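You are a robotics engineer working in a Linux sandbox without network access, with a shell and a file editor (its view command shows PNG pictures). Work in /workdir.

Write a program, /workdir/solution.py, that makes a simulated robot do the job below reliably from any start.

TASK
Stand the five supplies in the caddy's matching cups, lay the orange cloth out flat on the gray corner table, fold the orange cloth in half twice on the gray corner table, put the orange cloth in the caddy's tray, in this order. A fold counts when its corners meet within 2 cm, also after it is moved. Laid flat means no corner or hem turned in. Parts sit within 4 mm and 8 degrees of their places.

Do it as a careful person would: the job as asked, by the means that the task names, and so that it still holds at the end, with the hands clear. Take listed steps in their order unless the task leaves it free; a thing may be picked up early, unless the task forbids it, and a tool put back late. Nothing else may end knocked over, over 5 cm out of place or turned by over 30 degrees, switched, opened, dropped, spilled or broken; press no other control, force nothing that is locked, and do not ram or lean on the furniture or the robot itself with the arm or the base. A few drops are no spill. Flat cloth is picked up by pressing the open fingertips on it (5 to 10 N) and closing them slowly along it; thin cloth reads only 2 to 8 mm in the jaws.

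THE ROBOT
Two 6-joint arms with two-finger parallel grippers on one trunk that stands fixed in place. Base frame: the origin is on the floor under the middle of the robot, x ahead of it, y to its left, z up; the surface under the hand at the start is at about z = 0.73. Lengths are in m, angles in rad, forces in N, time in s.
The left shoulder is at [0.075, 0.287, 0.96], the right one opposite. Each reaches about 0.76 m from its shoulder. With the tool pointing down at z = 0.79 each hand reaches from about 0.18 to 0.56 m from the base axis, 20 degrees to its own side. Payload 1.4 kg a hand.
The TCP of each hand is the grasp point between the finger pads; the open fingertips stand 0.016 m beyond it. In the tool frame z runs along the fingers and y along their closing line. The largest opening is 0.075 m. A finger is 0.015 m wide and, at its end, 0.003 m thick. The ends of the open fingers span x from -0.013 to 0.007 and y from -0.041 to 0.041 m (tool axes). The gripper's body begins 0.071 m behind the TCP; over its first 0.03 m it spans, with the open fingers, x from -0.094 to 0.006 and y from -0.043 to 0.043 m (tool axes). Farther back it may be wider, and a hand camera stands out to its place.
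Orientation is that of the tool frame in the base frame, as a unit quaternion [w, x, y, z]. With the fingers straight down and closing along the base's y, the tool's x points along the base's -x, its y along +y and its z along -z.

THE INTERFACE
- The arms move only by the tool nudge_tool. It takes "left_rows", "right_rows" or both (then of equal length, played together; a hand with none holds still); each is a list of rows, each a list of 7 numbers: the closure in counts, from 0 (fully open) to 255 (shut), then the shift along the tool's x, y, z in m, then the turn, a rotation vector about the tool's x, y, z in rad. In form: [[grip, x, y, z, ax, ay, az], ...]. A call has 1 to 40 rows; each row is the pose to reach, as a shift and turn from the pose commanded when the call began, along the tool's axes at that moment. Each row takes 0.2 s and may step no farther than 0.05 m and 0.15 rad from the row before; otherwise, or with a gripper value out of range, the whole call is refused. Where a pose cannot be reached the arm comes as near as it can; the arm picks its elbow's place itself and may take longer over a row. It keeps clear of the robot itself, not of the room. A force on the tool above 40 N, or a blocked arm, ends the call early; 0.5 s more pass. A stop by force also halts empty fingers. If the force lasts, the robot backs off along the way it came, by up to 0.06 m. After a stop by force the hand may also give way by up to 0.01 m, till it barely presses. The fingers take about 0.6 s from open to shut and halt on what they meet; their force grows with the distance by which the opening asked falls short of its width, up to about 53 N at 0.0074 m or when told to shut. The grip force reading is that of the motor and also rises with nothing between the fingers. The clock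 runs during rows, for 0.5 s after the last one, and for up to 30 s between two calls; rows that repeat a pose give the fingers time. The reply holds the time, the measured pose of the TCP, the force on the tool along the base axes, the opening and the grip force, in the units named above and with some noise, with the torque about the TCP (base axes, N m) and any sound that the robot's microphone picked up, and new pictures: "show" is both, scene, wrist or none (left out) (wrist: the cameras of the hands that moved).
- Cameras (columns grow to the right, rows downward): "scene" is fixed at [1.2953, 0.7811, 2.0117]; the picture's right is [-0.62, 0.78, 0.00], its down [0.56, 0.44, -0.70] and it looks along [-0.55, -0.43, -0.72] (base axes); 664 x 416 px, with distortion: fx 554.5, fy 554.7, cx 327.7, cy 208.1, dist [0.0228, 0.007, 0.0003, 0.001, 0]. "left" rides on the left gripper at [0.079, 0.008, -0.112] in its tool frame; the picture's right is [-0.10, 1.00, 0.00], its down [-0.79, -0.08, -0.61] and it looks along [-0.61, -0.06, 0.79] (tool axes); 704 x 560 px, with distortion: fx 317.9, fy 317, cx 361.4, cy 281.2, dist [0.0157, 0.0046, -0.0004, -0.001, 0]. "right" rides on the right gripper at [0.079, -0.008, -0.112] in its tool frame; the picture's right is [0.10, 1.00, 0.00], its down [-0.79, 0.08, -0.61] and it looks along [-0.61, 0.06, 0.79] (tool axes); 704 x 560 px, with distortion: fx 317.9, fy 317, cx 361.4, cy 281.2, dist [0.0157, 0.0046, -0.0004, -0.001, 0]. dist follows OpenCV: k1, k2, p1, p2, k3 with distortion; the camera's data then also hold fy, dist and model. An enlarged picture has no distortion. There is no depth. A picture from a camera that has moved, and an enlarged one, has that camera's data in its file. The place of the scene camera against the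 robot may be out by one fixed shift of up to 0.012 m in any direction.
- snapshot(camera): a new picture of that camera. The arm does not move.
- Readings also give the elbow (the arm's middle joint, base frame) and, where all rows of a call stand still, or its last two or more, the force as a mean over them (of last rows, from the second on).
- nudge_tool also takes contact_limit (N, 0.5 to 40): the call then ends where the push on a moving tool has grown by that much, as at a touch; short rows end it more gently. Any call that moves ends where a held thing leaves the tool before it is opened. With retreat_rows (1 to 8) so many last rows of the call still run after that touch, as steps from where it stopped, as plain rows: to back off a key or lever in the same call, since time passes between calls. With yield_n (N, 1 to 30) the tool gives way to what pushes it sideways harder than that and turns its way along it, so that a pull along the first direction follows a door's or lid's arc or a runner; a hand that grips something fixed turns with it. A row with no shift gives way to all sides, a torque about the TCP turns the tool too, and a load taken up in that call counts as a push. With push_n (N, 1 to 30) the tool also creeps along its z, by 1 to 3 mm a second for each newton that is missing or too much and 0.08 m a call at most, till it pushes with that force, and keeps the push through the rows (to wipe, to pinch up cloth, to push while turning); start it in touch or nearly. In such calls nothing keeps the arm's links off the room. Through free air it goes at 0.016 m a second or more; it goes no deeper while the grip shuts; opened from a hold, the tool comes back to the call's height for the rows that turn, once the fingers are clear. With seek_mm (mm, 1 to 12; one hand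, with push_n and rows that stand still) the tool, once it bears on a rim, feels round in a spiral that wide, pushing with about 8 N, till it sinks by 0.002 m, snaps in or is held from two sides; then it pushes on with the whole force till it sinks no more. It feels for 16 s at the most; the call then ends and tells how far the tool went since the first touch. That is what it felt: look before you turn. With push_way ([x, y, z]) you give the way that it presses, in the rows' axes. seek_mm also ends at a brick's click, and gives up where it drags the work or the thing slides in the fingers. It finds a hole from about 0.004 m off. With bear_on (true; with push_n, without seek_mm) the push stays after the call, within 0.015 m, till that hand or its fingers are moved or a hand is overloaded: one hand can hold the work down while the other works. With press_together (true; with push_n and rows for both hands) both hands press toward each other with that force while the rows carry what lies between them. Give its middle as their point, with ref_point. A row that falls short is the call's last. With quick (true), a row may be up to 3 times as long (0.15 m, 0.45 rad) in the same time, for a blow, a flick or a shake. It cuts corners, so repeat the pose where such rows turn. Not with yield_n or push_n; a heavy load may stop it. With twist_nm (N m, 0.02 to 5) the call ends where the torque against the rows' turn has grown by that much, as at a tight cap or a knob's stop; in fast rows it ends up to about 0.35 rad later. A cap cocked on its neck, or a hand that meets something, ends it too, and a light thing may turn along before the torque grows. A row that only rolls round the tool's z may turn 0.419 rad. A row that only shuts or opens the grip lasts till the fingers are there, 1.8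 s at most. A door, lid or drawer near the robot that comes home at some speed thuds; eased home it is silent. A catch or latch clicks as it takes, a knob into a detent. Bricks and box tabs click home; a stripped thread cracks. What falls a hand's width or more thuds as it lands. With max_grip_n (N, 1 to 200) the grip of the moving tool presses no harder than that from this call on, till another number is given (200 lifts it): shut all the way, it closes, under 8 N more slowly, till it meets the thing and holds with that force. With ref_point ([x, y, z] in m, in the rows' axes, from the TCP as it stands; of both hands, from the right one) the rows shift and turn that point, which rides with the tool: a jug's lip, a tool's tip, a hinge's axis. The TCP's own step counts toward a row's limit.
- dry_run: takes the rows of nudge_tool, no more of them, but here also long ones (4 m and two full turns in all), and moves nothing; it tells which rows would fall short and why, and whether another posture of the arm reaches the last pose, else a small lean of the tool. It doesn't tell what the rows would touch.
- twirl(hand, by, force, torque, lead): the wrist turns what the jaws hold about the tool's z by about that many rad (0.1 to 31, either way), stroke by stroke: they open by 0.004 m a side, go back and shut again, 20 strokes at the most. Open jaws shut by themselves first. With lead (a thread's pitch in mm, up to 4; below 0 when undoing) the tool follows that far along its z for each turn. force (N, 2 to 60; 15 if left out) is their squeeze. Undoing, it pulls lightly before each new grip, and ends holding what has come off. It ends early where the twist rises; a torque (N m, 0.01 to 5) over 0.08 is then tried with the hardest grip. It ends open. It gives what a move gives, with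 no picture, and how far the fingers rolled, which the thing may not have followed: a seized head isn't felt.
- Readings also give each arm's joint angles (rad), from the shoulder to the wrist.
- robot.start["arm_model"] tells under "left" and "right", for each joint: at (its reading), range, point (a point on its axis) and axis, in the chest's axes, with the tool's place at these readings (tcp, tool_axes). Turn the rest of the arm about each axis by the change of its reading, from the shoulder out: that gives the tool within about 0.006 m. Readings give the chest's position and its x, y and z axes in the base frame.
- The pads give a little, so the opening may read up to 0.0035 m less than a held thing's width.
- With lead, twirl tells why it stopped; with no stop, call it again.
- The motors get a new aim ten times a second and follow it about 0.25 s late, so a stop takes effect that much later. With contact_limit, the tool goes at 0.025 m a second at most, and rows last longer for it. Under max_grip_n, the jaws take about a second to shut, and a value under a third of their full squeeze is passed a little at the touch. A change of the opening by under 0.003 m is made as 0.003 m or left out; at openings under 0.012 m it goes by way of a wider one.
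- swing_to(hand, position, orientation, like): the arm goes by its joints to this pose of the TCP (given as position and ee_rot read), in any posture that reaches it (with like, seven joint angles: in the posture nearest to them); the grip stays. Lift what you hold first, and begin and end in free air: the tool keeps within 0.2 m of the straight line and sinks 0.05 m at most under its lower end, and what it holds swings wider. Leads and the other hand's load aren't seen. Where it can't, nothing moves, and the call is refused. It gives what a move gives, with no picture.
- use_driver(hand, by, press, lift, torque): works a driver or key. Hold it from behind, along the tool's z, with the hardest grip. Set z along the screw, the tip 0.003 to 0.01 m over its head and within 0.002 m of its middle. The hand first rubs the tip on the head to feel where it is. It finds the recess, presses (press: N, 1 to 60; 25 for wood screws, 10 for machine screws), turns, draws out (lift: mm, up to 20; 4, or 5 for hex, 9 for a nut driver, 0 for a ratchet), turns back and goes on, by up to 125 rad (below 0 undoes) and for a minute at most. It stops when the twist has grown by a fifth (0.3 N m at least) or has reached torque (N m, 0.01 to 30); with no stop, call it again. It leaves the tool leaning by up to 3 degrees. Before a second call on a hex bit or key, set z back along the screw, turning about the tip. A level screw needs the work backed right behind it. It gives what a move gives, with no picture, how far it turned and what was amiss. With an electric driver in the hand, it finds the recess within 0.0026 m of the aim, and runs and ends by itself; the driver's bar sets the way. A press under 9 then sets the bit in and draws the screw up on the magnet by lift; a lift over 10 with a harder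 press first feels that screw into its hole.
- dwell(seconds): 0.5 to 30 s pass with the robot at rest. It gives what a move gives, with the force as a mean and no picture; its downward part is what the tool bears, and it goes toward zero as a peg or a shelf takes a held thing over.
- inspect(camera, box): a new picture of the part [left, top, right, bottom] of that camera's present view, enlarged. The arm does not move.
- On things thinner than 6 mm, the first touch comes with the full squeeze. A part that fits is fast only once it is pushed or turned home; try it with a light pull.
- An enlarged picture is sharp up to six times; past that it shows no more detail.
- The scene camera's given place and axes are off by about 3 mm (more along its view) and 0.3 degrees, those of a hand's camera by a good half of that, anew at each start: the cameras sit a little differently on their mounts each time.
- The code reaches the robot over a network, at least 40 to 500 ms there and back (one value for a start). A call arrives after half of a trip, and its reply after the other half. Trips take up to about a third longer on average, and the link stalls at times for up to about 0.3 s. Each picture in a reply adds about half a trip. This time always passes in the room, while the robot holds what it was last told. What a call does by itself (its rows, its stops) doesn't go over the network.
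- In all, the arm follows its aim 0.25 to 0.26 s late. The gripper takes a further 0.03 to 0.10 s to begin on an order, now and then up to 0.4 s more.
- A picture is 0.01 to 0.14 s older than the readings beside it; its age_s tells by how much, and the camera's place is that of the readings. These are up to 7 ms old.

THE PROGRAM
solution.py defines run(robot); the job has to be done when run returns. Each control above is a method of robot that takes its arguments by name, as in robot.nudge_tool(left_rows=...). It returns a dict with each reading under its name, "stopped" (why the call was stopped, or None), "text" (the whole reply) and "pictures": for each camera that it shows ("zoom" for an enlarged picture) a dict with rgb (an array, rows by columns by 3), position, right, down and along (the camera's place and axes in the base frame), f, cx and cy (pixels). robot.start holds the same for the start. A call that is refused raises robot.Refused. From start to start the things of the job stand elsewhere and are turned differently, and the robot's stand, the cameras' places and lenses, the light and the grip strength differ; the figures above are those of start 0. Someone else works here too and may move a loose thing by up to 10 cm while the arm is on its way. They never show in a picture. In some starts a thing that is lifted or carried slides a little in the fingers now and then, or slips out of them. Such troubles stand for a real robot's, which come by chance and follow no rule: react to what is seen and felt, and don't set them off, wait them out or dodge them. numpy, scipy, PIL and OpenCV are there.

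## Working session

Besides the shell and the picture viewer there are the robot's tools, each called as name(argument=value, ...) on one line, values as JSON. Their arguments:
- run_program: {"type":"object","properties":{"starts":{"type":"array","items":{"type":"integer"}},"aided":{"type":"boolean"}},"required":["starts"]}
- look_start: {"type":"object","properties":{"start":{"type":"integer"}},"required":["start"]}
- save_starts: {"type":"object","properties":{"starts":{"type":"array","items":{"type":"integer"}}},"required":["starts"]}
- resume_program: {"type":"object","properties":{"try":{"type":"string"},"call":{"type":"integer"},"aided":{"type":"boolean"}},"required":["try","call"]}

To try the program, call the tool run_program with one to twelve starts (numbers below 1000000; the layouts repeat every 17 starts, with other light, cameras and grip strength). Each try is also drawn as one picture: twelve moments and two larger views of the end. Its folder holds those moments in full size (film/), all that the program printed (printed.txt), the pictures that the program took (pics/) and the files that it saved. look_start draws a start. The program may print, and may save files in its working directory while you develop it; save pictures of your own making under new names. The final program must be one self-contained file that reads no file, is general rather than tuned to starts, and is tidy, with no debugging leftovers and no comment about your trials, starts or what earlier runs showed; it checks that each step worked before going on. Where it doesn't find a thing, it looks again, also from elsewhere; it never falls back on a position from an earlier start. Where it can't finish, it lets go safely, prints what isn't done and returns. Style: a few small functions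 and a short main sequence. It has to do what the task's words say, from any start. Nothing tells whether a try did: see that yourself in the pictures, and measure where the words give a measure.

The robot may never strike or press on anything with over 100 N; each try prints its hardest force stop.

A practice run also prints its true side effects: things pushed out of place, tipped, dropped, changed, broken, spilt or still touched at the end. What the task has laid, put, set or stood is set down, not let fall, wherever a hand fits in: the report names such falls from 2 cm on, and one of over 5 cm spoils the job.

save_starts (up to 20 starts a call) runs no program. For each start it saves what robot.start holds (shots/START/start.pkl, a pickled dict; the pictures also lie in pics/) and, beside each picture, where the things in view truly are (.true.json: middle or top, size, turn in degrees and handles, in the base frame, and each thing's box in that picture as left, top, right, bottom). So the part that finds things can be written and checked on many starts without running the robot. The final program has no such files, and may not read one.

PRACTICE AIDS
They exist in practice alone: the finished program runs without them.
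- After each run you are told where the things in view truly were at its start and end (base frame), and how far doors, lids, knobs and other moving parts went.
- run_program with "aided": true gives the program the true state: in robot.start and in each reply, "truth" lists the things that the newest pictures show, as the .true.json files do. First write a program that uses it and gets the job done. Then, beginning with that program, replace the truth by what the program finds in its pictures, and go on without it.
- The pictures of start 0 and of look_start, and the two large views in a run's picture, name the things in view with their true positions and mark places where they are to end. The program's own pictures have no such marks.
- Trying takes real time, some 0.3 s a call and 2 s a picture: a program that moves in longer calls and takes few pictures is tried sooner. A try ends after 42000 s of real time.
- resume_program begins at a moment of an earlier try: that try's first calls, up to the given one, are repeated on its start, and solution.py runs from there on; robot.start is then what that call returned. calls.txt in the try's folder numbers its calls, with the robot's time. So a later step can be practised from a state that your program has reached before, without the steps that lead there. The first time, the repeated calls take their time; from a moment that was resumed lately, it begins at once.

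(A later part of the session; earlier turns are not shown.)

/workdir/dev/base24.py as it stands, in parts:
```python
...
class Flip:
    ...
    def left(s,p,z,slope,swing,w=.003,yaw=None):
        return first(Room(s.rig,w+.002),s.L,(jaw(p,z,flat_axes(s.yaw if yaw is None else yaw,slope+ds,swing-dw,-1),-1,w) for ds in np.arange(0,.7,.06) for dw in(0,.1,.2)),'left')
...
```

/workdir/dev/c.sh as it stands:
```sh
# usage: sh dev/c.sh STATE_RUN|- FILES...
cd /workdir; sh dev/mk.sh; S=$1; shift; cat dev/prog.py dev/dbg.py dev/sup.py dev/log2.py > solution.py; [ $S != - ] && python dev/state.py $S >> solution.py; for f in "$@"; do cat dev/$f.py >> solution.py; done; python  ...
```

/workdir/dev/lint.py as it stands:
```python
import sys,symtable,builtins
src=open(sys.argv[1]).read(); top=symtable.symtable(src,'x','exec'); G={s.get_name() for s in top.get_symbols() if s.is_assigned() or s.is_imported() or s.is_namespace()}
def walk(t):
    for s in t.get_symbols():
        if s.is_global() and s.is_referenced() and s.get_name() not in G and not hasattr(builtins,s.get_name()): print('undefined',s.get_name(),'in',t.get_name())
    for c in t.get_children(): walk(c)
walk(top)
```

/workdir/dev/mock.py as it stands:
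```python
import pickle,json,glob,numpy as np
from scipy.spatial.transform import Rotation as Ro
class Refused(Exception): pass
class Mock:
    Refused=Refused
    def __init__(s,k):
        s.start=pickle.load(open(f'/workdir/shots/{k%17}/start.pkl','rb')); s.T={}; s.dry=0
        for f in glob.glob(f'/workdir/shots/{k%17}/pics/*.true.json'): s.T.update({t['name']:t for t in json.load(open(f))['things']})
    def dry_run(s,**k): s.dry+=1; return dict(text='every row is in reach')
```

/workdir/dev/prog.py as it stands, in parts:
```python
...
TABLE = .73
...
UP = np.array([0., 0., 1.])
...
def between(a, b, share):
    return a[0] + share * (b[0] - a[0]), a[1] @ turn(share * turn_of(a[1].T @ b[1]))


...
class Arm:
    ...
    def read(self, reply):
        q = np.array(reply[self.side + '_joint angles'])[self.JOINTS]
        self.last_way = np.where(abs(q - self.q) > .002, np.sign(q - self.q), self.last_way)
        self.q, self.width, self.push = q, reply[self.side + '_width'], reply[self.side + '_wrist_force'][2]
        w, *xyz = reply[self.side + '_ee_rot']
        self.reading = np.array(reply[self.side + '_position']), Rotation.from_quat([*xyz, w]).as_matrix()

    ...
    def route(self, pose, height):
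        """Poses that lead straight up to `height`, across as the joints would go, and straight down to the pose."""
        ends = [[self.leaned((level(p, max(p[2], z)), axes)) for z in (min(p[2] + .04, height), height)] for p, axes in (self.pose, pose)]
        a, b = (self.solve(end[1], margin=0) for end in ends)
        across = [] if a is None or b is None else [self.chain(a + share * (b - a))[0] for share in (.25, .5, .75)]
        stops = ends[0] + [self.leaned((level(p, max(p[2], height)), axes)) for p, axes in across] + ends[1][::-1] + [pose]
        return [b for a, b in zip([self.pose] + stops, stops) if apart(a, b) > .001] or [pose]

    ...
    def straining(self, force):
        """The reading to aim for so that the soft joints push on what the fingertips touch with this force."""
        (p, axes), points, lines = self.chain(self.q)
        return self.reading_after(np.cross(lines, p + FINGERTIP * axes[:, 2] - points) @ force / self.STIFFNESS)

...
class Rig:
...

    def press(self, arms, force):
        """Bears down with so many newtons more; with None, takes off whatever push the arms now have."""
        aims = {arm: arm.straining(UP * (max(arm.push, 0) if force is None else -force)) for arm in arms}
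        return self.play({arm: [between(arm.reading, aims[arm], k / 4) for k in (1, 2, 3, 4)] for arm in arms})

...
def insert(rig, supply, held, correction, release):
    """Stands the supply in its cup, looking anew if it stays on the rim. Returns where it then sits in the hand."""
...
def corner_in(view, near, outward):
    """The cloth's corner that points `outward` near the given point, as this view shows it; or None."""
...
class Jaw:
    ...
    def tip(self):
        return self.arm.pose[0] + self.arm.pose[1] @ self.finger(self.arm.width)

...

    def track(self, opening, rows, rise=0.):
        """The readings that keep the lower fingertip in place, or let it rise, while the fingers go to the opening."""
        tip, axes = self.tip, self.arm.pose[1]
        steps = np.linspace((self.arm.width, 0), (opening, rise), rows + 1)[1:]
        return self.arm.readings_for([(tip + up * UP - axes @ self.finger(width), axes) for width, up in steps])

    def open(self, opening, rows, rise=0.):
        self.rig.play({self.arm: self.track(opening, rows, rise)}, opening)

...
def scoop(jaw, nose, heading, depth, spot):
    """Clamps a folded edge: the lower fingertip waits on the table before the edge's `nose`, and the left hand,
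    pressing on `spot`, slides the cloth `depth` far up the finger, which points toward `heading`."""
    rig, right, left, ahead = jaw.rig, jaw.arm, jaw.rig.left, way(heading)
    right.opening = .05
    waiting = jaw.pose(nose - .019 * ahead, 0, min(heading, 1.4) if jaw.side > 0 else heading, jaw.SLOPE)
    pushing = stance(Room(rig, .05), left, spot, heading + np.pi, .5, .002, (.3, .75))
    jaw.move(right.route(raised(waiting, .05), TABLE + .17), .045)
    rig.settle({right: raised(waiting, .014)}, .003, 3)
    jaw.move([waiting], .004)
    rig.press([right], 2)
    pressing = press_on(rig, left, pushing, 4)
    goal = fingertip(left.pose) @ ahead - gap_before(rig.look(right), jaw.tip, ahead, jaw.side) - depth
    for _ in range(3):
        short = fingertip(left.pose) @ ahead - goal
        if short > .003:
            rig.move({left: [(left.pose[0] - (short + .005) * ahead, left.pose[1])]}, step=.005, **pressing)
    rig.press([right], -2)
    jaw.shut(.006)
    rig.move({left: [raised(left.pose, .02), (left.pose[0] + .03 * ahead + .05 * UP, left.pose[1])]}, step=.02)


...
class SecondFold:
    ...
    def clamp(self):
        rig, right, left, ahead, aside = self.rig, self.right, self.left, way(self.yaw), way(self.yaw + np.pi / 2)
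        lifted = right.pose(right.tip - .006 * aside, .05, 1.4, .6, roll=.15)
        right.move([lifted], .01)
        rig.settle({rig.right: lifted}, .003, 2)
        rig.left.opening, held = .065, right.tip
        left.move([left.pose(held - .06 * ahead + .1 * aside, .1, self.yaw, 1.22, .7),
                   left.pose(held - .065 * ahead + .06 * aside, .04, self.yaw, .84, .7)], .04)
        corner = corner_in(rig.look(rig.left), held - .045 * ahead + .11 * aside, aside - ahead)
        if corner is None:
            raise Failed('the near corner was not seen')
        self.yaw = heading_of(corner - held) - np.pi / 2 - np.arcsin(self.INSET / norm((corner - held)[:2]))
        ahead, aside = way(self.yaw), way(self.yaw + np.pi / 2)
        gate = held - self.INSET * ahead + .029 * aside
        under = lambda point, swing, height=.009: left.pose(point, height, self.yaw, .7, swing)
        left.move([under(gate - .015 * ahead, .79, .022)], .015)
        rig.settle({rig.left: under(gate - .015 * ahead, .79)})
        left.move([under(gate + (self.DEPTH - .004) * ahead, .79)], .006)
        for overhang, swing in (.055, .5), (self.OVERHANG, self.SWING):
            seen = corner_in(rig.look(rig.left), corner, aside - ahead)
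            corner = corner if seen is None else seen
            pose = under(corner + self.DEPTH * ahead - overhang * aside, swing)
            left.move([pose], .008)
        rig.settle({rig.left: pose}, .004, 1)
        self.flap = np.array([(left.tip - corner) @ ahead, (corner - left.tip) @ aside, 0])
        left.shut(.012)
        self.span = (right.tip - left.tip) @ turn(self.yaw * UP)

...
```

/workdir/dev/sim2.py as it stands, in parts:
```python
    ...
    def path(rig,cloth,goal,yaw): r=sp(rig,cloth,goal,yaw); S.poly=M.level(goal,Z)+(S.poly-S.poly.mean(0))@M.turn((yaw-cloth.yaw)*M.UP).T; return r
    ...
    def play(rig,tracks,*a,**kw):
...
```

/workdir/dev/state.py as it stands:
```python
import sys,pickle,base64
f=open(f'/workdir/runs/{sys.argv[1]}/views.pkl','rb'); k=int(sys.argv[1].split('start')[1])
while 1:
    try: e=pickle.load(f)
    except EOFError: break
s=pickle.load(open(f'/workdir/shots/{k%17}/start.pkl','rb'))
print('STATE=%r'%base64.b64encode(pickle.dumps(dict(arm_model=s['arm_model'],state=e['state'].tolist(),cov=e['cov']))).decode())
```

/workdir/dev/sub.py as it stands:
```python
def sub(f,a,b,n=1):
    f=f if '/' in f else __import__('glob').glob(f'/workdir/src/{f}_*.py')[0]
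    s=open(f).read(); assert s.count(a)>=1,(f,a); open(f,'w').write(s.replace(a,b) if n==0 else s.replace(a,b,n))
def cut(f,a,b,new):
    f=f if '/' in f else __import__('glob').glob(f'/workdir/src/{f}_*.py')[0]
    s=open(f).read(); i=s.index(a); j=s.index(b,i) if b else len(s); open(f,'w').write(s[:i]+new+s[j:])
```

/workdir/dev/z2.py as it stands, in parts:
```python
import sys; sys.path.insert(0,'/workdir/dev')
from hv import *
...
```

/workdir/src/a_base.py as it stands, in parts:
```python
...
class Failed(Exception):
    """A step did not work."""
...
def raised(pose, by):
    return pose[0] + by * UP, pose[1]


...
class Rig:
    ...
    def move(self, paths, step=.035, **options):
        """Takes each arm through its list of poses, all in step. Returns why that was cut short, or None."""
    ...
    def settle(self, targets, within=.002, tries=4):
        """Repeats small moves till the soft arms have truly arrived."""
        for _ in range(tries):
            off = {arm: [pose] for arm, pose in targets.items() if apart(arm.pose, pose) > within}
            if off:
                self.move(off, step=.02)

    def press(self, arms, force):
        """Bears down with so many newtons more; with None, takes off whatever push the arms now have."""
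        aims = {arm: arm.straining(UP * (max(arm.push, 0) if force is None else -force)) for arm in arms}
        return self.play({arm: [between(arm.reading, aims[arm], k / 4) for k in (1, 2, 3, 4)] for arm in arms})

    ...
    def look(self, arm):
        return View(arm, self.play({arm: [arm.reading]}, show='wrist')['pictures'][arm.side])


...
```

```bash
cd /workdir && for f in runs/03[6-9]_start*/log.txt runs/040_start*/log.txt; do awk -v f=$f '/see /{c=1} c&&/MOVE|FAILED|SET FREE/{print substr(f,6,12), substr($0,1,130), " <- ", substr(p,1,30)} !/MOVE/{p=$0}' $f; done; grep -h "leaves\|left the\|slipped" runs/0[34]*_start*/trace.txt | cut -c1-400 | head
```

```text
036_start0/l 173 MOVE l fell short  <-  160 see [304,164] a45 [372,145
036_start108 66 MOVE l fell short  <-  53 see [310,310] a90 [576,323]
036_start108 173 MOVE l fell short  <-  161 see [320,169] a48 [391,187
036_start108 291 MOVE l fell short  <-  275 OK fold_again
036_start108 293 MOVE l fell short  <-  275 OK fold_again
036_start126 208 MOVE l fell short  <-  193 see [309,160] a44 [378,131
036_start126 272 FAILED in clamp the near corner was not seen  <-  265  scoop 2.3 tip [-1,-11,7] 
036_start126 272 SET FREE [2.3,65.0]  <-  272 FAILED in clamp the near c
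036_start126 316 MOVE l fell short  <-  302 see [309,158] a45 [539,251
036_start126 442 MOVE lr fell short  <-  435   opened [[35,28,4],[29,41
036_start126 467 MOVE l fell short  <-  446 OK fold_again
036_start126 469 MOVE l fell short  <-  446 OK fold_again
036_start144 66 MOVE l fell short  <-  54 see [321,304] a87 [520,301]
036_start144 170 MOVE l fell short  <-  157 see [308,165] a46 [381,125
036_start144 219 FAILED in clamp the near corner was not seen  <-  214  scoop 2.7 tip [-4,-8,11] 
036_start144 219 SET FREE [2.7,65.0]  <-  219 FAILED in clamp the near c
036_start144 304 FAILED in clamp the near corner was not seen  <-  298  scoop 2.3 tip [-2,-6,12] 
036_start144 304 SET FREE [2.3,65.0]  <-  304 FAILED in clamp the near c
036_start144 388 FAILED in clamp the near corner was not seen  <-  383  scoop 2.3 tip [0,-6,14] m
036_start144 388 SET FREE [2.3,65.0]  <-  388 FAILED in clamp the near c
036_start144 412 FAILED in fold_again the fold did not come out right  <-  412 see [310,159] a46 [536,262
036_start144 412 SET FREE [27.4,0.0]  <-  412 FAILED in fold_again the f
036_start162 73 MOVE l fell short  <-  59 see [318,302] a87 [543,335]
036_start162 191 MOVE l fell short  <-  177 see [306,167] a46 [376,136
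036_start162 312 MOVE lr fell short  <-  305   opened [[129,-57,1],[134
036_start162 326 FAILED in fold_again the fold did not come out right  <-  326 see [294,154] a36 [436,264
036_start162 326 SET FREE [22.3,0.0]  <-  326 FAILED in fold_again the f
036_start18/ 187 MOVE l fell short  <-  172 see [309,166] a48 [369,135
036_start180 191 MOVE l fell short  <-  176 see [308,163] a46 [387,130
036_start180 245 FAILED in clamp the near corner was not seen  <-  239  scoop 2.6 tip [-2,-6,11] 
036_start180 245 SET FREE [2.6,65.0]  <-  245 FAILED in clamp the near c
036_start180 339 FAILED in clamp the near corner was not seen  <-  333  scoop 2.4 tip [-3,-6,12] 
036_start180 339 SET FREE [2.4,65.0]  <-  339 FAILED in clamp the near c
036_start180 434 FAILED in clamp the near corner was not seen  <-  428  scoop 2.4 tip [3,-8,15] m
036_start180 434 SET FREE [2.4,65.0]  <-  434 FAILED in clamp the near c
036_start180 461 FAILED in fold_again the fold did not come out right  <-  461 see [308,160] a46 [538,253
036_start180 461 SET FREE [27.8,0.0]  <-  461 FAILED in fold_again the f
036_start198 178 MOVE l fell short  <-  165 see [307,163] a46 [386,129
036_start36/ 173 MOVE l fell short  <-  160 see [314,166] a48 [383,129
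036_start54/ 180 MOVE l fell short  <-  166 see [305,160] a45 [377,139
036_start54/ 256 MOVE rl fell short  <-  252   aim far [500,323] go [12
036_start54/ 261 MOVE rl stopped in row 1 (right hand): the arm was blocked; the commanded pose is now th  <-  256   aim far [467,339] go [-1
036_start54/ 299 MOVE l fell short  <-  283 OK fold_again
036_start54/ 301 MOVE l fell short  <-  283 OK fold_again
036_start72/ 78 MOVE l fell short  <-  65 see [323,316] a93 [584,336]
036_start72/ 80 MOVE l fell short  <-  65 see [323,316] a93 [584,336]
036_start72/ 361 MOVE l fell short  <-  339 OK fold_again
036_start72/ 363 MOVE l fell short  <-  339 OK fold_again
036_start90/ 69 MOVE l fell short  <-  56 see [316,308] a90 [464,300]
037_start0/l 177 MOVE l fell short  <-  164 see [306,166] a46 [383,137
037_start108 64 MOVE l fell short  <-  53 see [312,310] a90 [576,323]
037_start108 66 MOVE l fell short  <-  53 see [312,310] a90 [576,323]
037_start108 176 MOVE l fell short  <-  162 see [306,161] a46 [386,185
037_start108 286 MOVE l fell short  <-  275 OK fold_again
037_start126 210 MOVE l fell short  <-  195 see [307,161] a45 [379,132
037_start126 274 FAILED in clamp the near corner was not seen  <-  267  scoop 2.3 tip [1,-4,15] m
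037_start126 274 SET FREE [2.3,65.0]  <-  274 FAILED in clamp the near c
037_start126 315 MOVE l fell short  <-  302 see [309,159] a46 [533,262
037_start126 379 FAILED in clamp the near corner was not seen  <-  372  scoop 2.6 tip [-1,-10,9] 
037_start126 379 SET FREE [2.6,65.0]  <-  379 FAILED in clamp the near c
037_start126 388 MOVE lr fell short  <-  379 SET FREE [2.6,65.0]
037_start126 411 MOVE l fell short  <-  398 see [309,163] a46 [537,258
037_start126 466 FAILED in clamp the near corner was not seen  <-  459  scoop 2.3 tip [-3,-6,12] 
037_start126 466 SET FREE [2.3,65.0]  <-  466 FAILED in clamp the near c
037_start126 472 MOVE lr fell short  <-  466 SET FREE [2.3,65.0]
037_start126 494 FAILED in fold_again the fold did not come out right  <-  494 see [308,159] a46 [535,256
037_start126 494 SET FREE [27.0,0.0]  <-  494 FAILED in fold_again the f
037_start144 177 MOVE l fell short  <-  164 see [310,165] a46 [381,124
037_start144 227 FAILED in clamp the near corner was not seen  <-  221  scoop 2.3 tip [-3,-6,13] 
037_start144 227 SET FREE [2.3,65.0]  <-  227 FAILED in clamp the near c
037_start144 375 MOVE l fell short  <-  365 OK fold_again
037_start144 377 MOVE l fell short  <-  365 OK fold_again
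037_start162 197 MOVE l fell short  <-  182 see [308,166] a47 [382,133
037_start162 252 FAILED in clamp the near corner was not seen  <-  245  scoop 2.3 tip [-3,-6,11] 
037_start162 252 SET FREE [2.3,65.1]  <-  252 FAILED in clamp the near c
037_start162 291 MOVE l fell short  <-  278 see [306,157] a45 [534,254
037_start162 346 FAILED in clamp the near corner was not seen  <-  340  scoop 2.3 tip [3,-11,9] m
037_start162 346 SET FREE [2.3,65.1]  <-  346 FAILED in clamp the near c
037_start162 379 MOVE l fell short  <-  368 see [305,164] a46 [534,259
037_start162 434 FAILED in clamp the near corner was not seen  <-  427  scoop 2.3 tip [-4,-9,8] m
037_start162 434 SET FREE [2.3,65.1]  <-  434 FAILED in clamp the near c
037_start162 456 FAILED in fold_again the fold did not come out right  <-  456 see [306,164] a46 [527,257
037_start162 456 SET FREE [27.4,0.0]  <-  456 FAILED in fold_again the f
037_start18/ 74 MOVE l fell short  <-  59 see [320,317] a94 [570,360]
037_start18/ 104 FAILED in take the cloth has moved  <-  83 OK lay_flat
037_start18/ 104 SET FREE [2.2,40.0]  <-  104 FAILED in take the cloth h
037_start18/ 230 MOVE l fell short  <-  216 see [303,165] a47 [360,146
037_start180 246 FAILED in clamp the near corner was not seen  <-  239  scoop 2.6 tip [-4,-7,10] 
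037_start180 246 SET FREE [2.6,65.0]  <-  246 FAILED in clamp the near c
037_start180 410 MOVE l fell short  <-  398 OK fold_again
037_start180 411 MOVE l fell short  <-  398 OK fold_again
037_start198 180 MOVE l fell short  <-  166 see [306,163] a46 [382,132
037_start198 230 FAILED in clamp the near corner was not seen  <-  224  scoop 2.4 tip [-3,-8,9] m
037_start198 230 SET FREE [2.4,65.0]  <-  230 FAILED in clamp the near c
037_start198 265 MOVE l fell short  <-  254 see [310,161] a47 [548,257
037_start198 373 MOVE l fell short  <-  362 OK fold_again
037_start198 375 MOVE l fell short  <-  362 OK fold_again
037_start36/ 95 FAILED in take the cloth has moved  <-  74 OK lay_flat
037_start36/ 95 SET FREE [2.3,40.0]  <-  95 FAILED in take the cloth ha
037_start36/ 214 MOVE l fell short  <-  201 see [311,168] a48 [379,128
037_start36/ 331 MOVE l fell short  <-  318 OK fold_again
037_start54/ 180 MOVE l fell short  <-  167 see [304,160] a45 [375,144
037_start54/ 288 MOVE l fell short  <-  278 OK fold_again
037_start54/ 290 MOVE l fell short  <-  278 OK fold_again
037_start72/ 79 MOVE l fell short  <-  65 see [324,314] a92 [585,334]
037_start72/ 81 MOVE l fell short  <-  65 see [324,314] a92 [585,334]
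037_start72/ 211 MOVE l fell short  <-  195 see [310,161] a46 [386,169
037_start72/ 352 MOVE l fell short  <-  340 OK fold_again
037_start72/ 354 MOVE l fell short  <-  340 OK fold_again
037_start90/ 69 MOVE l fell short  <-  57 see [316,308] a90 [463,302]
037_start90/ 182 MOVE l fell short  <-  168 see [307,160] a46 [376,147
038_start0/l 117 MOVE l fell short  <-  112   pinched l [136,123] 2.1
038_start126 337 MOVE lr fell short  <-  330   opened [[35,20,4],[32,33
038_start72/ 302 FAILED in turn_over the cloth is out of reach  <-  302   aim far [483,324] go [31
038_start72/ 302 SET FREE [2.3,2.6]  <-  302 FAILED in turn_over the cl
039_start242 493 FAILED in lay_flat the cloth does not lie flat  <-  493 see [250,330] a60 [378,270
039_start242 493 SET FREE [52.5,0.0]  <-  493 FAILED in lay_flat the clo
039_start242 494 MOVE lr fell short  <-  493 SET FREE [52.5,0.0]
039_start242 495 MOVE lr fell short  <-  493 SET FREE [52.5,0.0]
039_start261 687 MOVE l fell short  <-  672   gap 31
039_start350 602 MOVE r fell short  <-  595   pinched r [135,102] 1.2
039_start350 624 FAILED in hem_middle the cloth has moved  <-  624   no hem ends left
039_start350 624 SET FREE [2.0,40.0]  <-  624 FAILED in hem_middle the c
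039_start350 703 MOVE r fell short  <-  697   pinched r [131,117] 1.6
039_start350 723 FAILED in hem_middle the cloth has moved  <-  723   no hem ends left
039_start350 723 SET FREE [2.0,40.0]  <-  723 FAILED in hem_middle the c
039_start350 799 MOVE r fell short  <-  792   pinched r [131,114] 2.1
039_start350 822 FAILED in hem_middle the cloth has moved  <-  822   no hem ends left
039_start350 822 SET FREE [2.2,40.0]  <-  822 FAILED in hem_middle the c
039_start350 847 FAILED in fold_once the fold did not come out right  <-  847 see [306,304] a80 [380,182
039_start350 847 SET FREE [27.2,0.0]  <-  847 FAILED in fold_once the fo
039_start370 768 MOVE lr fell short  <-  761   opened [[31,19,4],[27,30
039_start407 816 MOVE l stopped in row 8 (left hand): the force on the tool passed its limit at 40 N (th  <-  801  scoop 2.5 tip [0,-9,13] m
040_start409 720 FAILED in gap_before the cloth has moved  <-  697 see [171,123] a18 [367,290
040_start409 720 SET FREE [49.6,30.0]  <-  720 FAILED in gap_before the c
040_start409 723 MOVE lr fell short  <-  720 SET FREE [49.6,30.0]
040_start453 843 MOVE lr fell short  <-  836   opened [[38,24,4],[32,38
040_start496 735 MOVE l stopped in row 6 (left hand): the force on the tool passed its limit at 40 N (th  <-  723  scoop 2.0 tip [-3,-3,19] 
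040_start496 738 MOVE l fell short  <-  723  scoop 2.0 tip [-3,-3,19] 
040_start496 741 MOVE l stopped in row 10 (left hand): the force on the tool passed its limit at 42 N (t  <-  723  scoop 2.0 tip [-3,-3,19] 
040_start496 742 MOVE l fell short  <-  723  scoop 2.0 tip [-3,-3,19] 
040_start496 785 FAILED in fold_again the fold did not come out right  <-  785 see [179,191] a28 [438,221
040_start496 785 SET FREE [21.5,0.0]  <-  785 FAILED in fold_again the f
040_start534 649 MOVE lr fell short  <-  642   opened [[48,12,2],[43,24
040_start594 640 MOVE l stopped in row 9 (left hand): the force on the tool passed its limit at 44 N (th  <-  625  scoop 2.5 tip [0,-4,17] m
040_start594 644 MOVE l fell short  <-  625  scoop 2.5 tip [0,-4,17] m
040_start594 648 MOVE l fell short  <-  625  scoop 2.5 tip [0,-4,17] m
87 174.5 {'max_grip_n': 25, 'right_rows': 1, 'left_rows': 1} | l [0.364 0.302 0.746] q[-0.25  0.44  2.56 -0.28  0.91 -0.95] w0.002 F[-1.2, -1.7, 0.6] | r [0.356 0.159 0.748] q[ 1.    0.92  1.62 -0.15  1.62  0.04] w0.0065 F[-3.1, -3.5, 2.3] ['stopped in row 1 (right hand): the held thing left the tool; the commanded pose is now the measured one']
82 191.4 {'max_grip_n': 25, 'right_rows': 1, 'left_rows': 1} | l [0.362 0.227 0.748] q[ 0.06  0.46  2.61 -0.49  1.06 -0.61] w0.0036 F[-0.2, 0.2, -1.1] | r [0.347 0.095 0.752] q[ 0.96  0.73  2.01 -0.4   1.59  0.06] w0.0034 F[0.2, -0.7, 0.8] ['stopped in row 1 (right hand): the held thing left the tool; the commanded pose is now the measured one']
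88 175.6 {'max_grip_n': 25, 'right_rows': 1, 'left_rows': 1} | l [0.365 0.224 0.749] q[ 0.05  0.43  2.66 -0.59  1.06 -0.61] w0.0032 F[-0.9, -1.1, 0.4] | r [0.354 0.093 0.749] q[ 0.9   0.77  1.98 -0.36  1.52  0.03] w0.002 F[0.2, -0.5, 0.2] ['stopped in row 1 (right hand): the held thing left the tool; the commanded pose is now the measured one']
96 188.1 {'max_grip_n': 25, 'right_rows': 1, 'left_rows': 1} | l [0.358 0.236 0.75 ] q[-0.01  0.42  2.7  -0.61  1.   -0.65] w0.0203 F[1.0, 0.4, 2.7] | r [0.347 0.097 0.747] q[ 0.95  0.78  1.92 -0.3   1.6   0.05] w0.0208 F[1.8, 1.9, -0.3] ['stopped in row 1 (right hand): the held thing left the tool; the commanded pose is now the measured one']
91 193.0 {'max_grip_n': 25, 'right_rows': 1, 'left_rows': 1} | l [0.36  0.233 0.75 ] q[ 0.04  0.43  2.7  -0.64  1.09 -0.64] w0.0042 F[0.3, -0.1, 0.3] | r [0.35  0.103 0.75 ] q[ 0.96  0.75  1.96 -0.4   1.52 -0.  ] w0.002 F[1.9, 1.8, -0.4] ['stopped in row 1 (right hand): the held thing left the tool; the commanded pose is now the measured one']
96 184.4 {'max_grip_n': 25, 'right_rows': 1, 'left_rows': 1} | l [0.358 0.225 0.752] q[ 0.06  0.42  2.74 -0.72  1.07 -0.58] w0.0034 F[-0.2, 0.5, 0.5] | r [0.354 0.089 0.747] q[ 0.92  0.77  1.92 -0.3   1.57  0.01] w0.0086 F[2.3, 1.6, -0.6] ['stopped in row 1 (right hand): the held thing left the tool; the commanded pose is now the measured one']
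162 329.6 {'right_rows': 18, 'left_rows': 18} | l [0.408 0.193 0.764] q[ 0.26  0.6   2.69 -1.    1.19 -1.34] w0.0036 F[0.9, 0.4, 1.5] | r [0.458 0.101 0.761] q[ 0.88  0.97  1.83 -0.68  1.7  -1.09] w0.0019 F[0.2, 0.0, 2.4] ['stopped in row 18 (right hand): the held thing left the tool; the commanded pose is now the measured one']
35 129.8 {'right_rows': 26} | r [ 0.182 -0.566  0.916] q[-1.09  0.13  1.94  0.96  1.49 -0.67] w0.0 F[-0.4, -0.7, 0.1] ['stopped in row 6 (right hand): the held thing left the tool; the commanded pose is now the measured one']
161 340.5 {'right_rows': 24} | r [ 0.42  -0.552  0.899] q[-0.6   0.59  1.36  0.93  1.48 -0.47] w0.0 F[-0.2, 0.2, 0.6] ['stopped in row 5 (right hand): the held thing left the tool; the commanded pose is now the measured one']
34 95.0 {'right_rows': 24} | r [ 0.51  -0.287  0.927] q[ 0.02  0.75  0.97  1.23  1.52 -0.13] w0.0 F[2.8, -0.3, 0.7] ['heard: thud, thud', 'stopped in row 16 (right hand): the held thing left the tool; the commanded pose is now the measured one']
```

```bash
cd /workdir && cat > /tmp/e2.py <<'E'
import sys; sys.path.insert(0,'/workdir/dev')
from sub import *
cut('g',"        gate = held - self.INSET * ahead + .029 * aside","        self.flap =",'''        gate = held - (self.INSET + .015) * ahead + .029 * aside
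        height = left.feel_table(left.pose(gate, 0, self.yaw, .7, .79)) + .008

        def thread(point, swing, step):
            pose = left.pose(point, height, self.yaw, .7, swing)
            if rig.move({rig.left: [pose]}, step=step):
                raise Failed('the finger caught under the cloth')
            return {rig.left: pose}

        rig.settle(thread(gate, .79, .01))
        thread(gate + (self.DEPTH + .011) * ahead, .79, .006)
        for overhang, swing in (.055, .5), (self.OVERHANG, self.SWING):
            seen = corner_in(rig.look(rig.left), corner, aside - ahead)
            corner = corner if seen is None else seen
            target = thread(corner + self.DEPTH * ahead - overhang * aside, swing, .008)
        rig.settle(target, .004, 1)
''')
sub('f',"""    def track(self, opening, rows, rise=0.):""",'''    def touch_down(self, pose):
        """Sets the lower fingertip on the table with a light push."""
        self.move([raised(pose, .022)], .02)
        self.rig.settle({self.arm: raised(pose, .014)}, .003, 3)
        self.move([pose], .004)
        self.rig.press([self.arm], 2)

    def track(self, opening, rows, rise=0.):''')
E
grep -n "straining" -A4 src/a_base.py | head -30; for s in 496 594 427; do t=$(grep " scoop" runs/040_start$s/log.txt | head -1 | cut -d' ' -f1); awk -v t=$t '$2>t-1 && $2<t+24' runs/040_start$s/trace.txt | cut -c1-190; echo; done
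```

```text
197:    def straining(self, force):
198-        """The reading to aim for so that the soft joints push on what the fingertips touch with this force."""
199-        (p, axes), points, lines = self.chain(self.q)
200-        return self.reading_after(np.cross(lines, p + FINGERTIP * axes[:, 2] - points) @ force / self.STIFFNESS)
201-
--
317:        aims = {arm: arm.straining(UP * (max(arm.push, 0) if force is None else -force)) for arm in arms}
318-        return self.play({arm: [between(arm.reading, aims[arm], k / 4) for k in (1, 2, 3, 4)] for arm in arms})
319-
320-    def set_fingers(self, arms, opening, rows=1, **options):
321-        return self.play({arm: [arm.reading] * rows for arm in arms}, opening, **options)
386 722.7 {'left_rows': 5} | l [0.44  0.335 0.784] q[-0.19  0.78  1.6   0.97  1.05 -1.93] w0.0299 F[-1.8, -0.4, -0.7] 
387 724.2 {'right_rows': 4} | r [0.42  0.199 0.773] q[ 0.91  1.01  1.58 -0.33  1.18 -1.69] w0.002 F[-0.5, -0.3, -2.2] 
388 725.2 {'right_rows': 2} | r [0.421 0.208 0.792] q[ 0.92  0.98  1.56 -0.31  1.2  -1.66] w0.002 F[1.6, 1.1, -3.7] 
389 727.5 {'left_rows': 8} | l [0.39  0.295 0.813] q[-0.26  0.31  2.69 -0.43  0.7  -1.87] w0.065 F[-0.2, 2.3, 2.7] 
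390 728.3 {'show': 'wrist', 'left_rows': 1} | l [0.39  0.295 0.813] q[-0.26  0.31  2.69 -0.44  0.7  -1.87] w0.065 F[-0.6, 0.8, 2.1] 
391 729.8 {'left_rows': 4} | l [0.391 0.251 0.79 ] q[-0.12  0.62  2.79 -1.09  0.69 -1.66] w0.065 F[1.0, 0.9, 1.8] 
392 730.5 {'left_rows': 1} | l [0.387 0.25  0.776] q[-0.12  0.71  2.79 -1.19  0.7  -1.65] w0.065 F[-0.8, 0.7, 2.4] 
393 731.3 {'left_rows': 1} | l [0.388 0.25  0.775] q[-0.13  0.71  2.78 -1.18  0.69 -1.67] w0.065 F[-4.1, 1.4, 4.2] 
394 732.1 {'left_rows': 1} | l [0.388 0.251 0.775] q[-0.13  0.7   2.77 -1.15  0.69 -1.67] w0.065 F[-5.0, -0.3, 3.7] 
395 732.9 {'left_rows': 1} | l [0.388 0.251 0.775] q[-0.13  0.7   2.77 -1.14  0.7  -1.67] w0.065 F[-6.7, 0.4, 4.2] 
396 734.6 {'left_rows': 8} | l [0.393 0.25  0.775] q[-0.15  0.68  2.72 -1.03  0.62 -1.65] w0.065 F[0.5, 0.0, 0.0] ['stops so far: 1, the hardest at 40 N', 'stopped in row 6 (left hand): the 
397 735.4 {'show': 'wrist', 'left_rows': 1} | l [0.394 0.251 0.774] q[-0.15  0.68  2.72 -1.03  0.63 -1.65] w0.065 F[-0.5, 0.4, 0.3] ['stops so far: 1, the hardest at 40 N']
398 737.5 {'left_rows': 7} | l [0.399 0.254 0.773] q[-0.07  0.61  2.73 -0.98  0.83 -1.57] w0.0647 F[-22.6, 7.6, 26.6] ['stops so far: 1, the hardest at 40 N']
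399 738.3 {'show': 'wrist', 'left_rows': 1} | l [0.399 0.253 0.773] q[-0.07  0.61  2.73 -0.98  0.83 -1.57] w0.0647 F[-20.7, 6.1, 23.6] ['stops so far: 1, the hardest at 40 N']
400 740.8 {'left_rows': 10} | l [0.393 0.247 0.773] q[-0.06  0.59  2.73 -0.93  0.8  -1.55] w0.065 F[-2.8, -1.9, 2.3] ['stops so far: 2, the hardest at 42 N', 'stopped in row 10 (left hand): 
401 742.4 {'left_rows': 5} | l [0.403 0.264 0.774] q[-0.07  0.58  2.73 -0.95  0.9  -1.61] w0.065 F[-16.9, -8.9, 20.2] ['stops so far: 2, the hardest at 42 N']
402 743.2 {'show': 'wrist', 'left_rows': 1} | l [0.403 0.264 0.774] q[-0.07  0.58  2.73 -0.95  0.9  -1.61] w0.065 F[-16.0, -8.8, 19.7] ['stops so far: 2, the hardest at 42 N']
403 744.0 {'show': 'wrist', 'right_rows': 1} | r [0.419 0.21  0.793] q[ 0.92  0.98  1.55 -0.31  1.2  -1.66] w0.002 F[0.2, -0.7, -0.5] ['stops so far: 2, the hardest at 42 N']
404 745.8 {'left_rows': 5} | l [0.424 0.328 0.778] q[-0.12  0.64  2.73 -1.1   1.18 -1.66] w0.0159 F[0.5, 0.1, 2.4] ['stops so far: 2, the hardest at 42 N']

281 624.6 {'left_rows': 5} | l [0.438 0.329 0.782] q[-0.2   0.73  1.67  0.88  1.07 -1.79] w0.03 F[-1.0, -0.6, -2.0] 
282 626.9 {'right_rows': 4} | r [0.421 0.19  0.774] q[ 0.93  0.98  1.63 -0.44  1.19 -1.71] w0.0025 F[0.2, -1.2, -4.3] 
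283 628.2 {'right_rows': 2} | r [0.423 0.199 0.792] q[ 0.94  0.95  1.61 -0.42  1.2  -1.69] w0.0025 F[0.1, -0.2, -2.4] 
284 630.7 {'left_rows': 8} | l [0.39  0.282 0.816] q[-0.27  0.28  2.66 -0.33  0.69 -1.87] w0.065 F[0.3, 0.9, 1.6] 
285 631.7 {'show': 'wrist', 'left_rows': 1} | l [0.389 0.282 0.816] q[-0.27  0.28  2.66 -0.33  0.69 -1.87] w0.065 F[0.1, 0.1, 1.3] 
286 633.6 {'left_rows': 4} | l [0.389 0.234 0.789] q[-0.01  0.69  2.86 -1.42  0.91 -1.35] w0.065 F[0.4, 2.2, 3.8] 
287 634.7 {'left_rows': 1} | l [0.383 0.235 0.776] q[-0.01  0.79  2.86 -1.51  0.92 -1.36] w0.065 F[0.1, 0.3, 4.0] 
288 635.8 {'left_rows': 1} | l [0.384 0.235 0.776] q[-0.01  0.79  2.86 -1.51  0.92 -1.36] w0.0648 F[-7.0, 1.7, 6.1] 
289 636.8 {'left_rows': 1} | l [0.384 0.235 0.776] q[-0.02  0.79  2.86 -1.5   0.91 -1.37] w0.0648 F[-10.6, 1.7, 8.5] 
290 637.9 {'left_rows': 1} | l [0.385 0.234 0.775] q[-0.02  0.78  2.85 -1.47  0.9  -1.37] w0.0647 F[-12.0, 1.6, 8.2] 
291 640.4 {'left_rows': 9} | l [0.396 0.235 0.775] q[-0.08  0.72  2.78 -1.3   0.78 -1.38] w0.065 F[-0.1, 1.3, -0.4] ['stops so far: 1, the hardest at 44 N', 'stopped in row 9 (left hand): th
292 641.4 {'show': 'wrist', 'left_rows': 1} | l [0.397 0.236 0.775] q[-0.08  0.72  2.78 -1.3   0.79 -1.38] w0.065 F[0.3, 1.0, -0.1] ['stops so far: 1, the hardest at 44 N']
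293 643.9 {'left_rows': 7} | l [0.403 0.243 0.775] q[ 0.04  0.62  2.78 -1.19  1.07 -1.34] w0.065 F[-16.1, -1.6, 14.2] ['stops so far: 1, the hardest at 44 N']
294 645.0 {'show': 'wrist', 'left_rows': 1} | l [0.403 0.244 0.775] q[ 0.04  0.62  2.78 -1.19  1.07 -1.34] w0.065 F[-15.8, -1.5, 13.5] ['stops so far: 1, the hardest at 44 N']
295 648.0 {'left_rows': 10} | l [0.432 0.347 0.787] q[-0.07  0.62  2.72 -1.17  1.46 -1.45] w0.065 F[-0.7, -1.3, 1.9] ['stops so far: 1, the hardest at 44 N']

330 886.5 {'left_rows': 5} | l [0.437 0.315 0.781] q[-0.16  0.71  1.7   0.86  1.04 -1.86] w0.0299 F[-0.2, -0.4, -2.5] 
331 889.0 {'right_rows': 5} | r [0.417 0.181 0.773] q[ 0.88  0.99  1.62 -0.33  1.18 -1.71] w0.0025 F[-0.5, -0.6, -3.0] 
332 890.3 {'right_rows': 2} | r [0.423 0.19  0.793] q[ 0.88  0.96  1.59 -0.3   1.18 -1.7 ] w0.0025 F[1.3, 1.9, -2.7] 
333 891.4 {'right_rows': 1} | r [0.42  0.192 0.795] q[ 0.89  0.96  1.59 -0.3   1.18 -1.7 ] w0.0025 F[0.4, 0.2, -2.0] 
334 893.9 {'left_rows': 8} | l [0.391 0.275 0.814] q[-0.26  0.26  2.66 -0.29  0.63 -1.96] w0.0652 F[0.3, 1.1, 1.1] 
335 895.0 {'show': 'wrist', 'left_rows': 1} | l [0.39  0.275 0.814] q[-0.26  0.26  2.66 -0.29  0.63 -1.96] w0.0652 F[-0.2, 0.5, 2.1] 
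336 896.9 {'left_rows': 4} | l [0.388 0.231 0.791] q[-0.03  0.61  2.89 -1.36  0.81 -1.46] w0.0652 F[1.2, 1.0, 2.2] 
337 898.2 {'left_rows': 1} | l [0.384 0.232 0.773] q[-0.03  0.7   2.88 -1.4   0.82 -1.48] w0.0652 F[1.0, 0.6, 4.6] 
338 899.4 {'left_rows': 1} | l [0.387 0.234 0.775] q[-0.03  0.71  2.88 -1.43  0.83 -1.47] w0.0652 F[-0.2, 0.0, 3.4] 
339 901.9 {'left_rows': 8} | l [0.43  0.239 0.772] q[-0.05  0.68  2.71 -1.21  0.82 -1.49] w0.0652 F[-0.7, -1.2, -1.3] 
340 903.0 {'show': 'wrist', 'left_rows': 1} | l [0.43  0.239 0.773] q[-0.05  0.68  2.71 -1.21  0.82 -1.49] w0.0652 F[-1.7, 0.0, -1.1] 
341 905.0 {'left_rows': 4} | l [0.435 0.269 0.777] q[ 0.02  0.59  2.74 -1.16  1.14 -1.47] w0.0652 F[0.1, 0.5, -1.1] 
342 906.1 {'show': 'wrist', 'left_rows': 1} | l [0.435 0.269 0.777] q[ 0.02  0.59  2.74 -1.16  1.14 -1.47] w0.0652 F[0.7, -0.1, -2.9] 
343 908.1 {'left_rows': 4} | l [0.427 0.296 0.777] q[-0.02  0.55  2.76 -1.11  1.24 -1.48] w0.0652 F[1.6, -0.5, -3.0] 
344 909.2 {'show': 'wrist', 'left_rows': 1} | l [0.427 0.297 0.777] q[-0.02  0.55  2.76 -1.11  1.24 -1.48] w0.0652 F[1.7, 0.3, -2.4] 
```

```bash
cd /workdir && grep -n "press(" src/* && cat >> /tmp/e2.py <<'E'
sub('g',"""        height = left.feel_table(left.pose(gate, 0, self.yaw, .7, .79)) + .008
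""","""        left.touch_down(left.pose(gate, 0, self.yaw, .7, .79))
        height = left.tip[2] - TABLE + .008  # pushed along the table, the finger would jam
        rig.press(rig.left, -2)
""")
sub('f',"""    jaw.move(right.route(raised(waiting, .05), TABLE + .17), .045)
    rig.settle({right: raised(waiting, .014)}, .003, 3)
    jaw.move([waiting], .004)
    rig.press([right], 2)
""","""    jaw.move(right.route(raised(waiting, .05), TABLE + .17), .045)
    jaw.touch_down(waiting)
""")
sub('f',"""        self.move([raised(pose, .022)], .02)
""","""        self.move([raised(pose, .018)], .017)
""")
cut('a','    def press(self, arms, force):','    def set_fingers','''    def press(self, arm, force):
        """Bears down with so many newtons more."""
        aim = arm.straining(-force * UP)
        self.play({arm: [between(arm.reading, aim, k / 4) for k in (1, 2, 3, 4)]})

''')
import re,glob
for f in glob.glob('/workdir/src/*.py'):
    s=open(f).read(); s=re.sub(r'press\(\[([\w.]+)\], ',r'press(\1, ',s); open(f,'w').write(s)
E
python /tmp/e2.py; grep -n "press(" src/*; grep -n "press" dev/sim2.py dev/mock.py; sh dev/c.sh - exp31; python dev/sim2.py 1 12 2>&1 | tail -5; cat dev/exp30.py
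```

```text
src/a_base.py:315:    def press(self, arms, force):
src/f_touch.py:54:        with contextlib.suppress(Failed):
src/f_touch.py:93:        rig.press([arm], force)
src/f_touch.py:95:            rig.press([arm], -force)
src/f_touch.py:169:    rig.press([right], 2)
src/f_touch.py:176:    rig.press([right], -2)
src/g_fold.py:61:            rig.press([arm], force)
src/g_fold.py:63:            rig.press([arm], -force)
src/h_main.py:23:        with contextlib.suppress(robot.Refused):
src/a_base.py:315:    def press(self, arm, force):
src/f_touch.py:54:        with contextlib.suppress(Failed):
src/f_touch.py:93:        rig.press(arm, force)
src/f_touch.py:95:            rig.press(arm, -force)
src/f_touch.py:149:        self.rig.press(self.arm, 2)
src/f_touch.py:181:    rig.press(right, -2)
src/g_fold.py:61:            rig.press(arm, force)
src/g_fold.py:63:            rig.press(arm, -force)
src/g_fold.py:141:        rig.press(rig.left, -2)
src/h_main.py:23:        with contextlib.suppress(robot.Refused):
dev/sim2.py:12:    M.find_caddy=find; M.stand_supplies=M.skip_supplies; M.sight_caddy=lambda *a:True; M.Rig.press=lambda *a:None; M.truth=lambda:S.poly; M.cv2.imwrite=lambda *a:0
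undefined STATE in resumed
Done.
1 287 [] [(6, 0, 1, 153)] [] slides 8 ['r4 r4', '', '']    2.0  supplies []
Done.
12 287 [] [(6, 0, 1, 153)] [] slides 8 ['r4 r4', '', '']    2.0  supplies []
DBG['cap']=1500
_v=START//17
Stowing.DEPTH=(.003,.006)[_v%2]; SecondFold.BITE=(.005,.005,.01,.01)[_v%4]; SecondFold.TAUT=.006
```

```bash
cd /workdir && printf "DBG['cap']=900\nstand_supplies=skip_supplies\n" > dev/exp32.py && sh dev/c.sh - exp32
```

```text
undefined STATE in resumed
```

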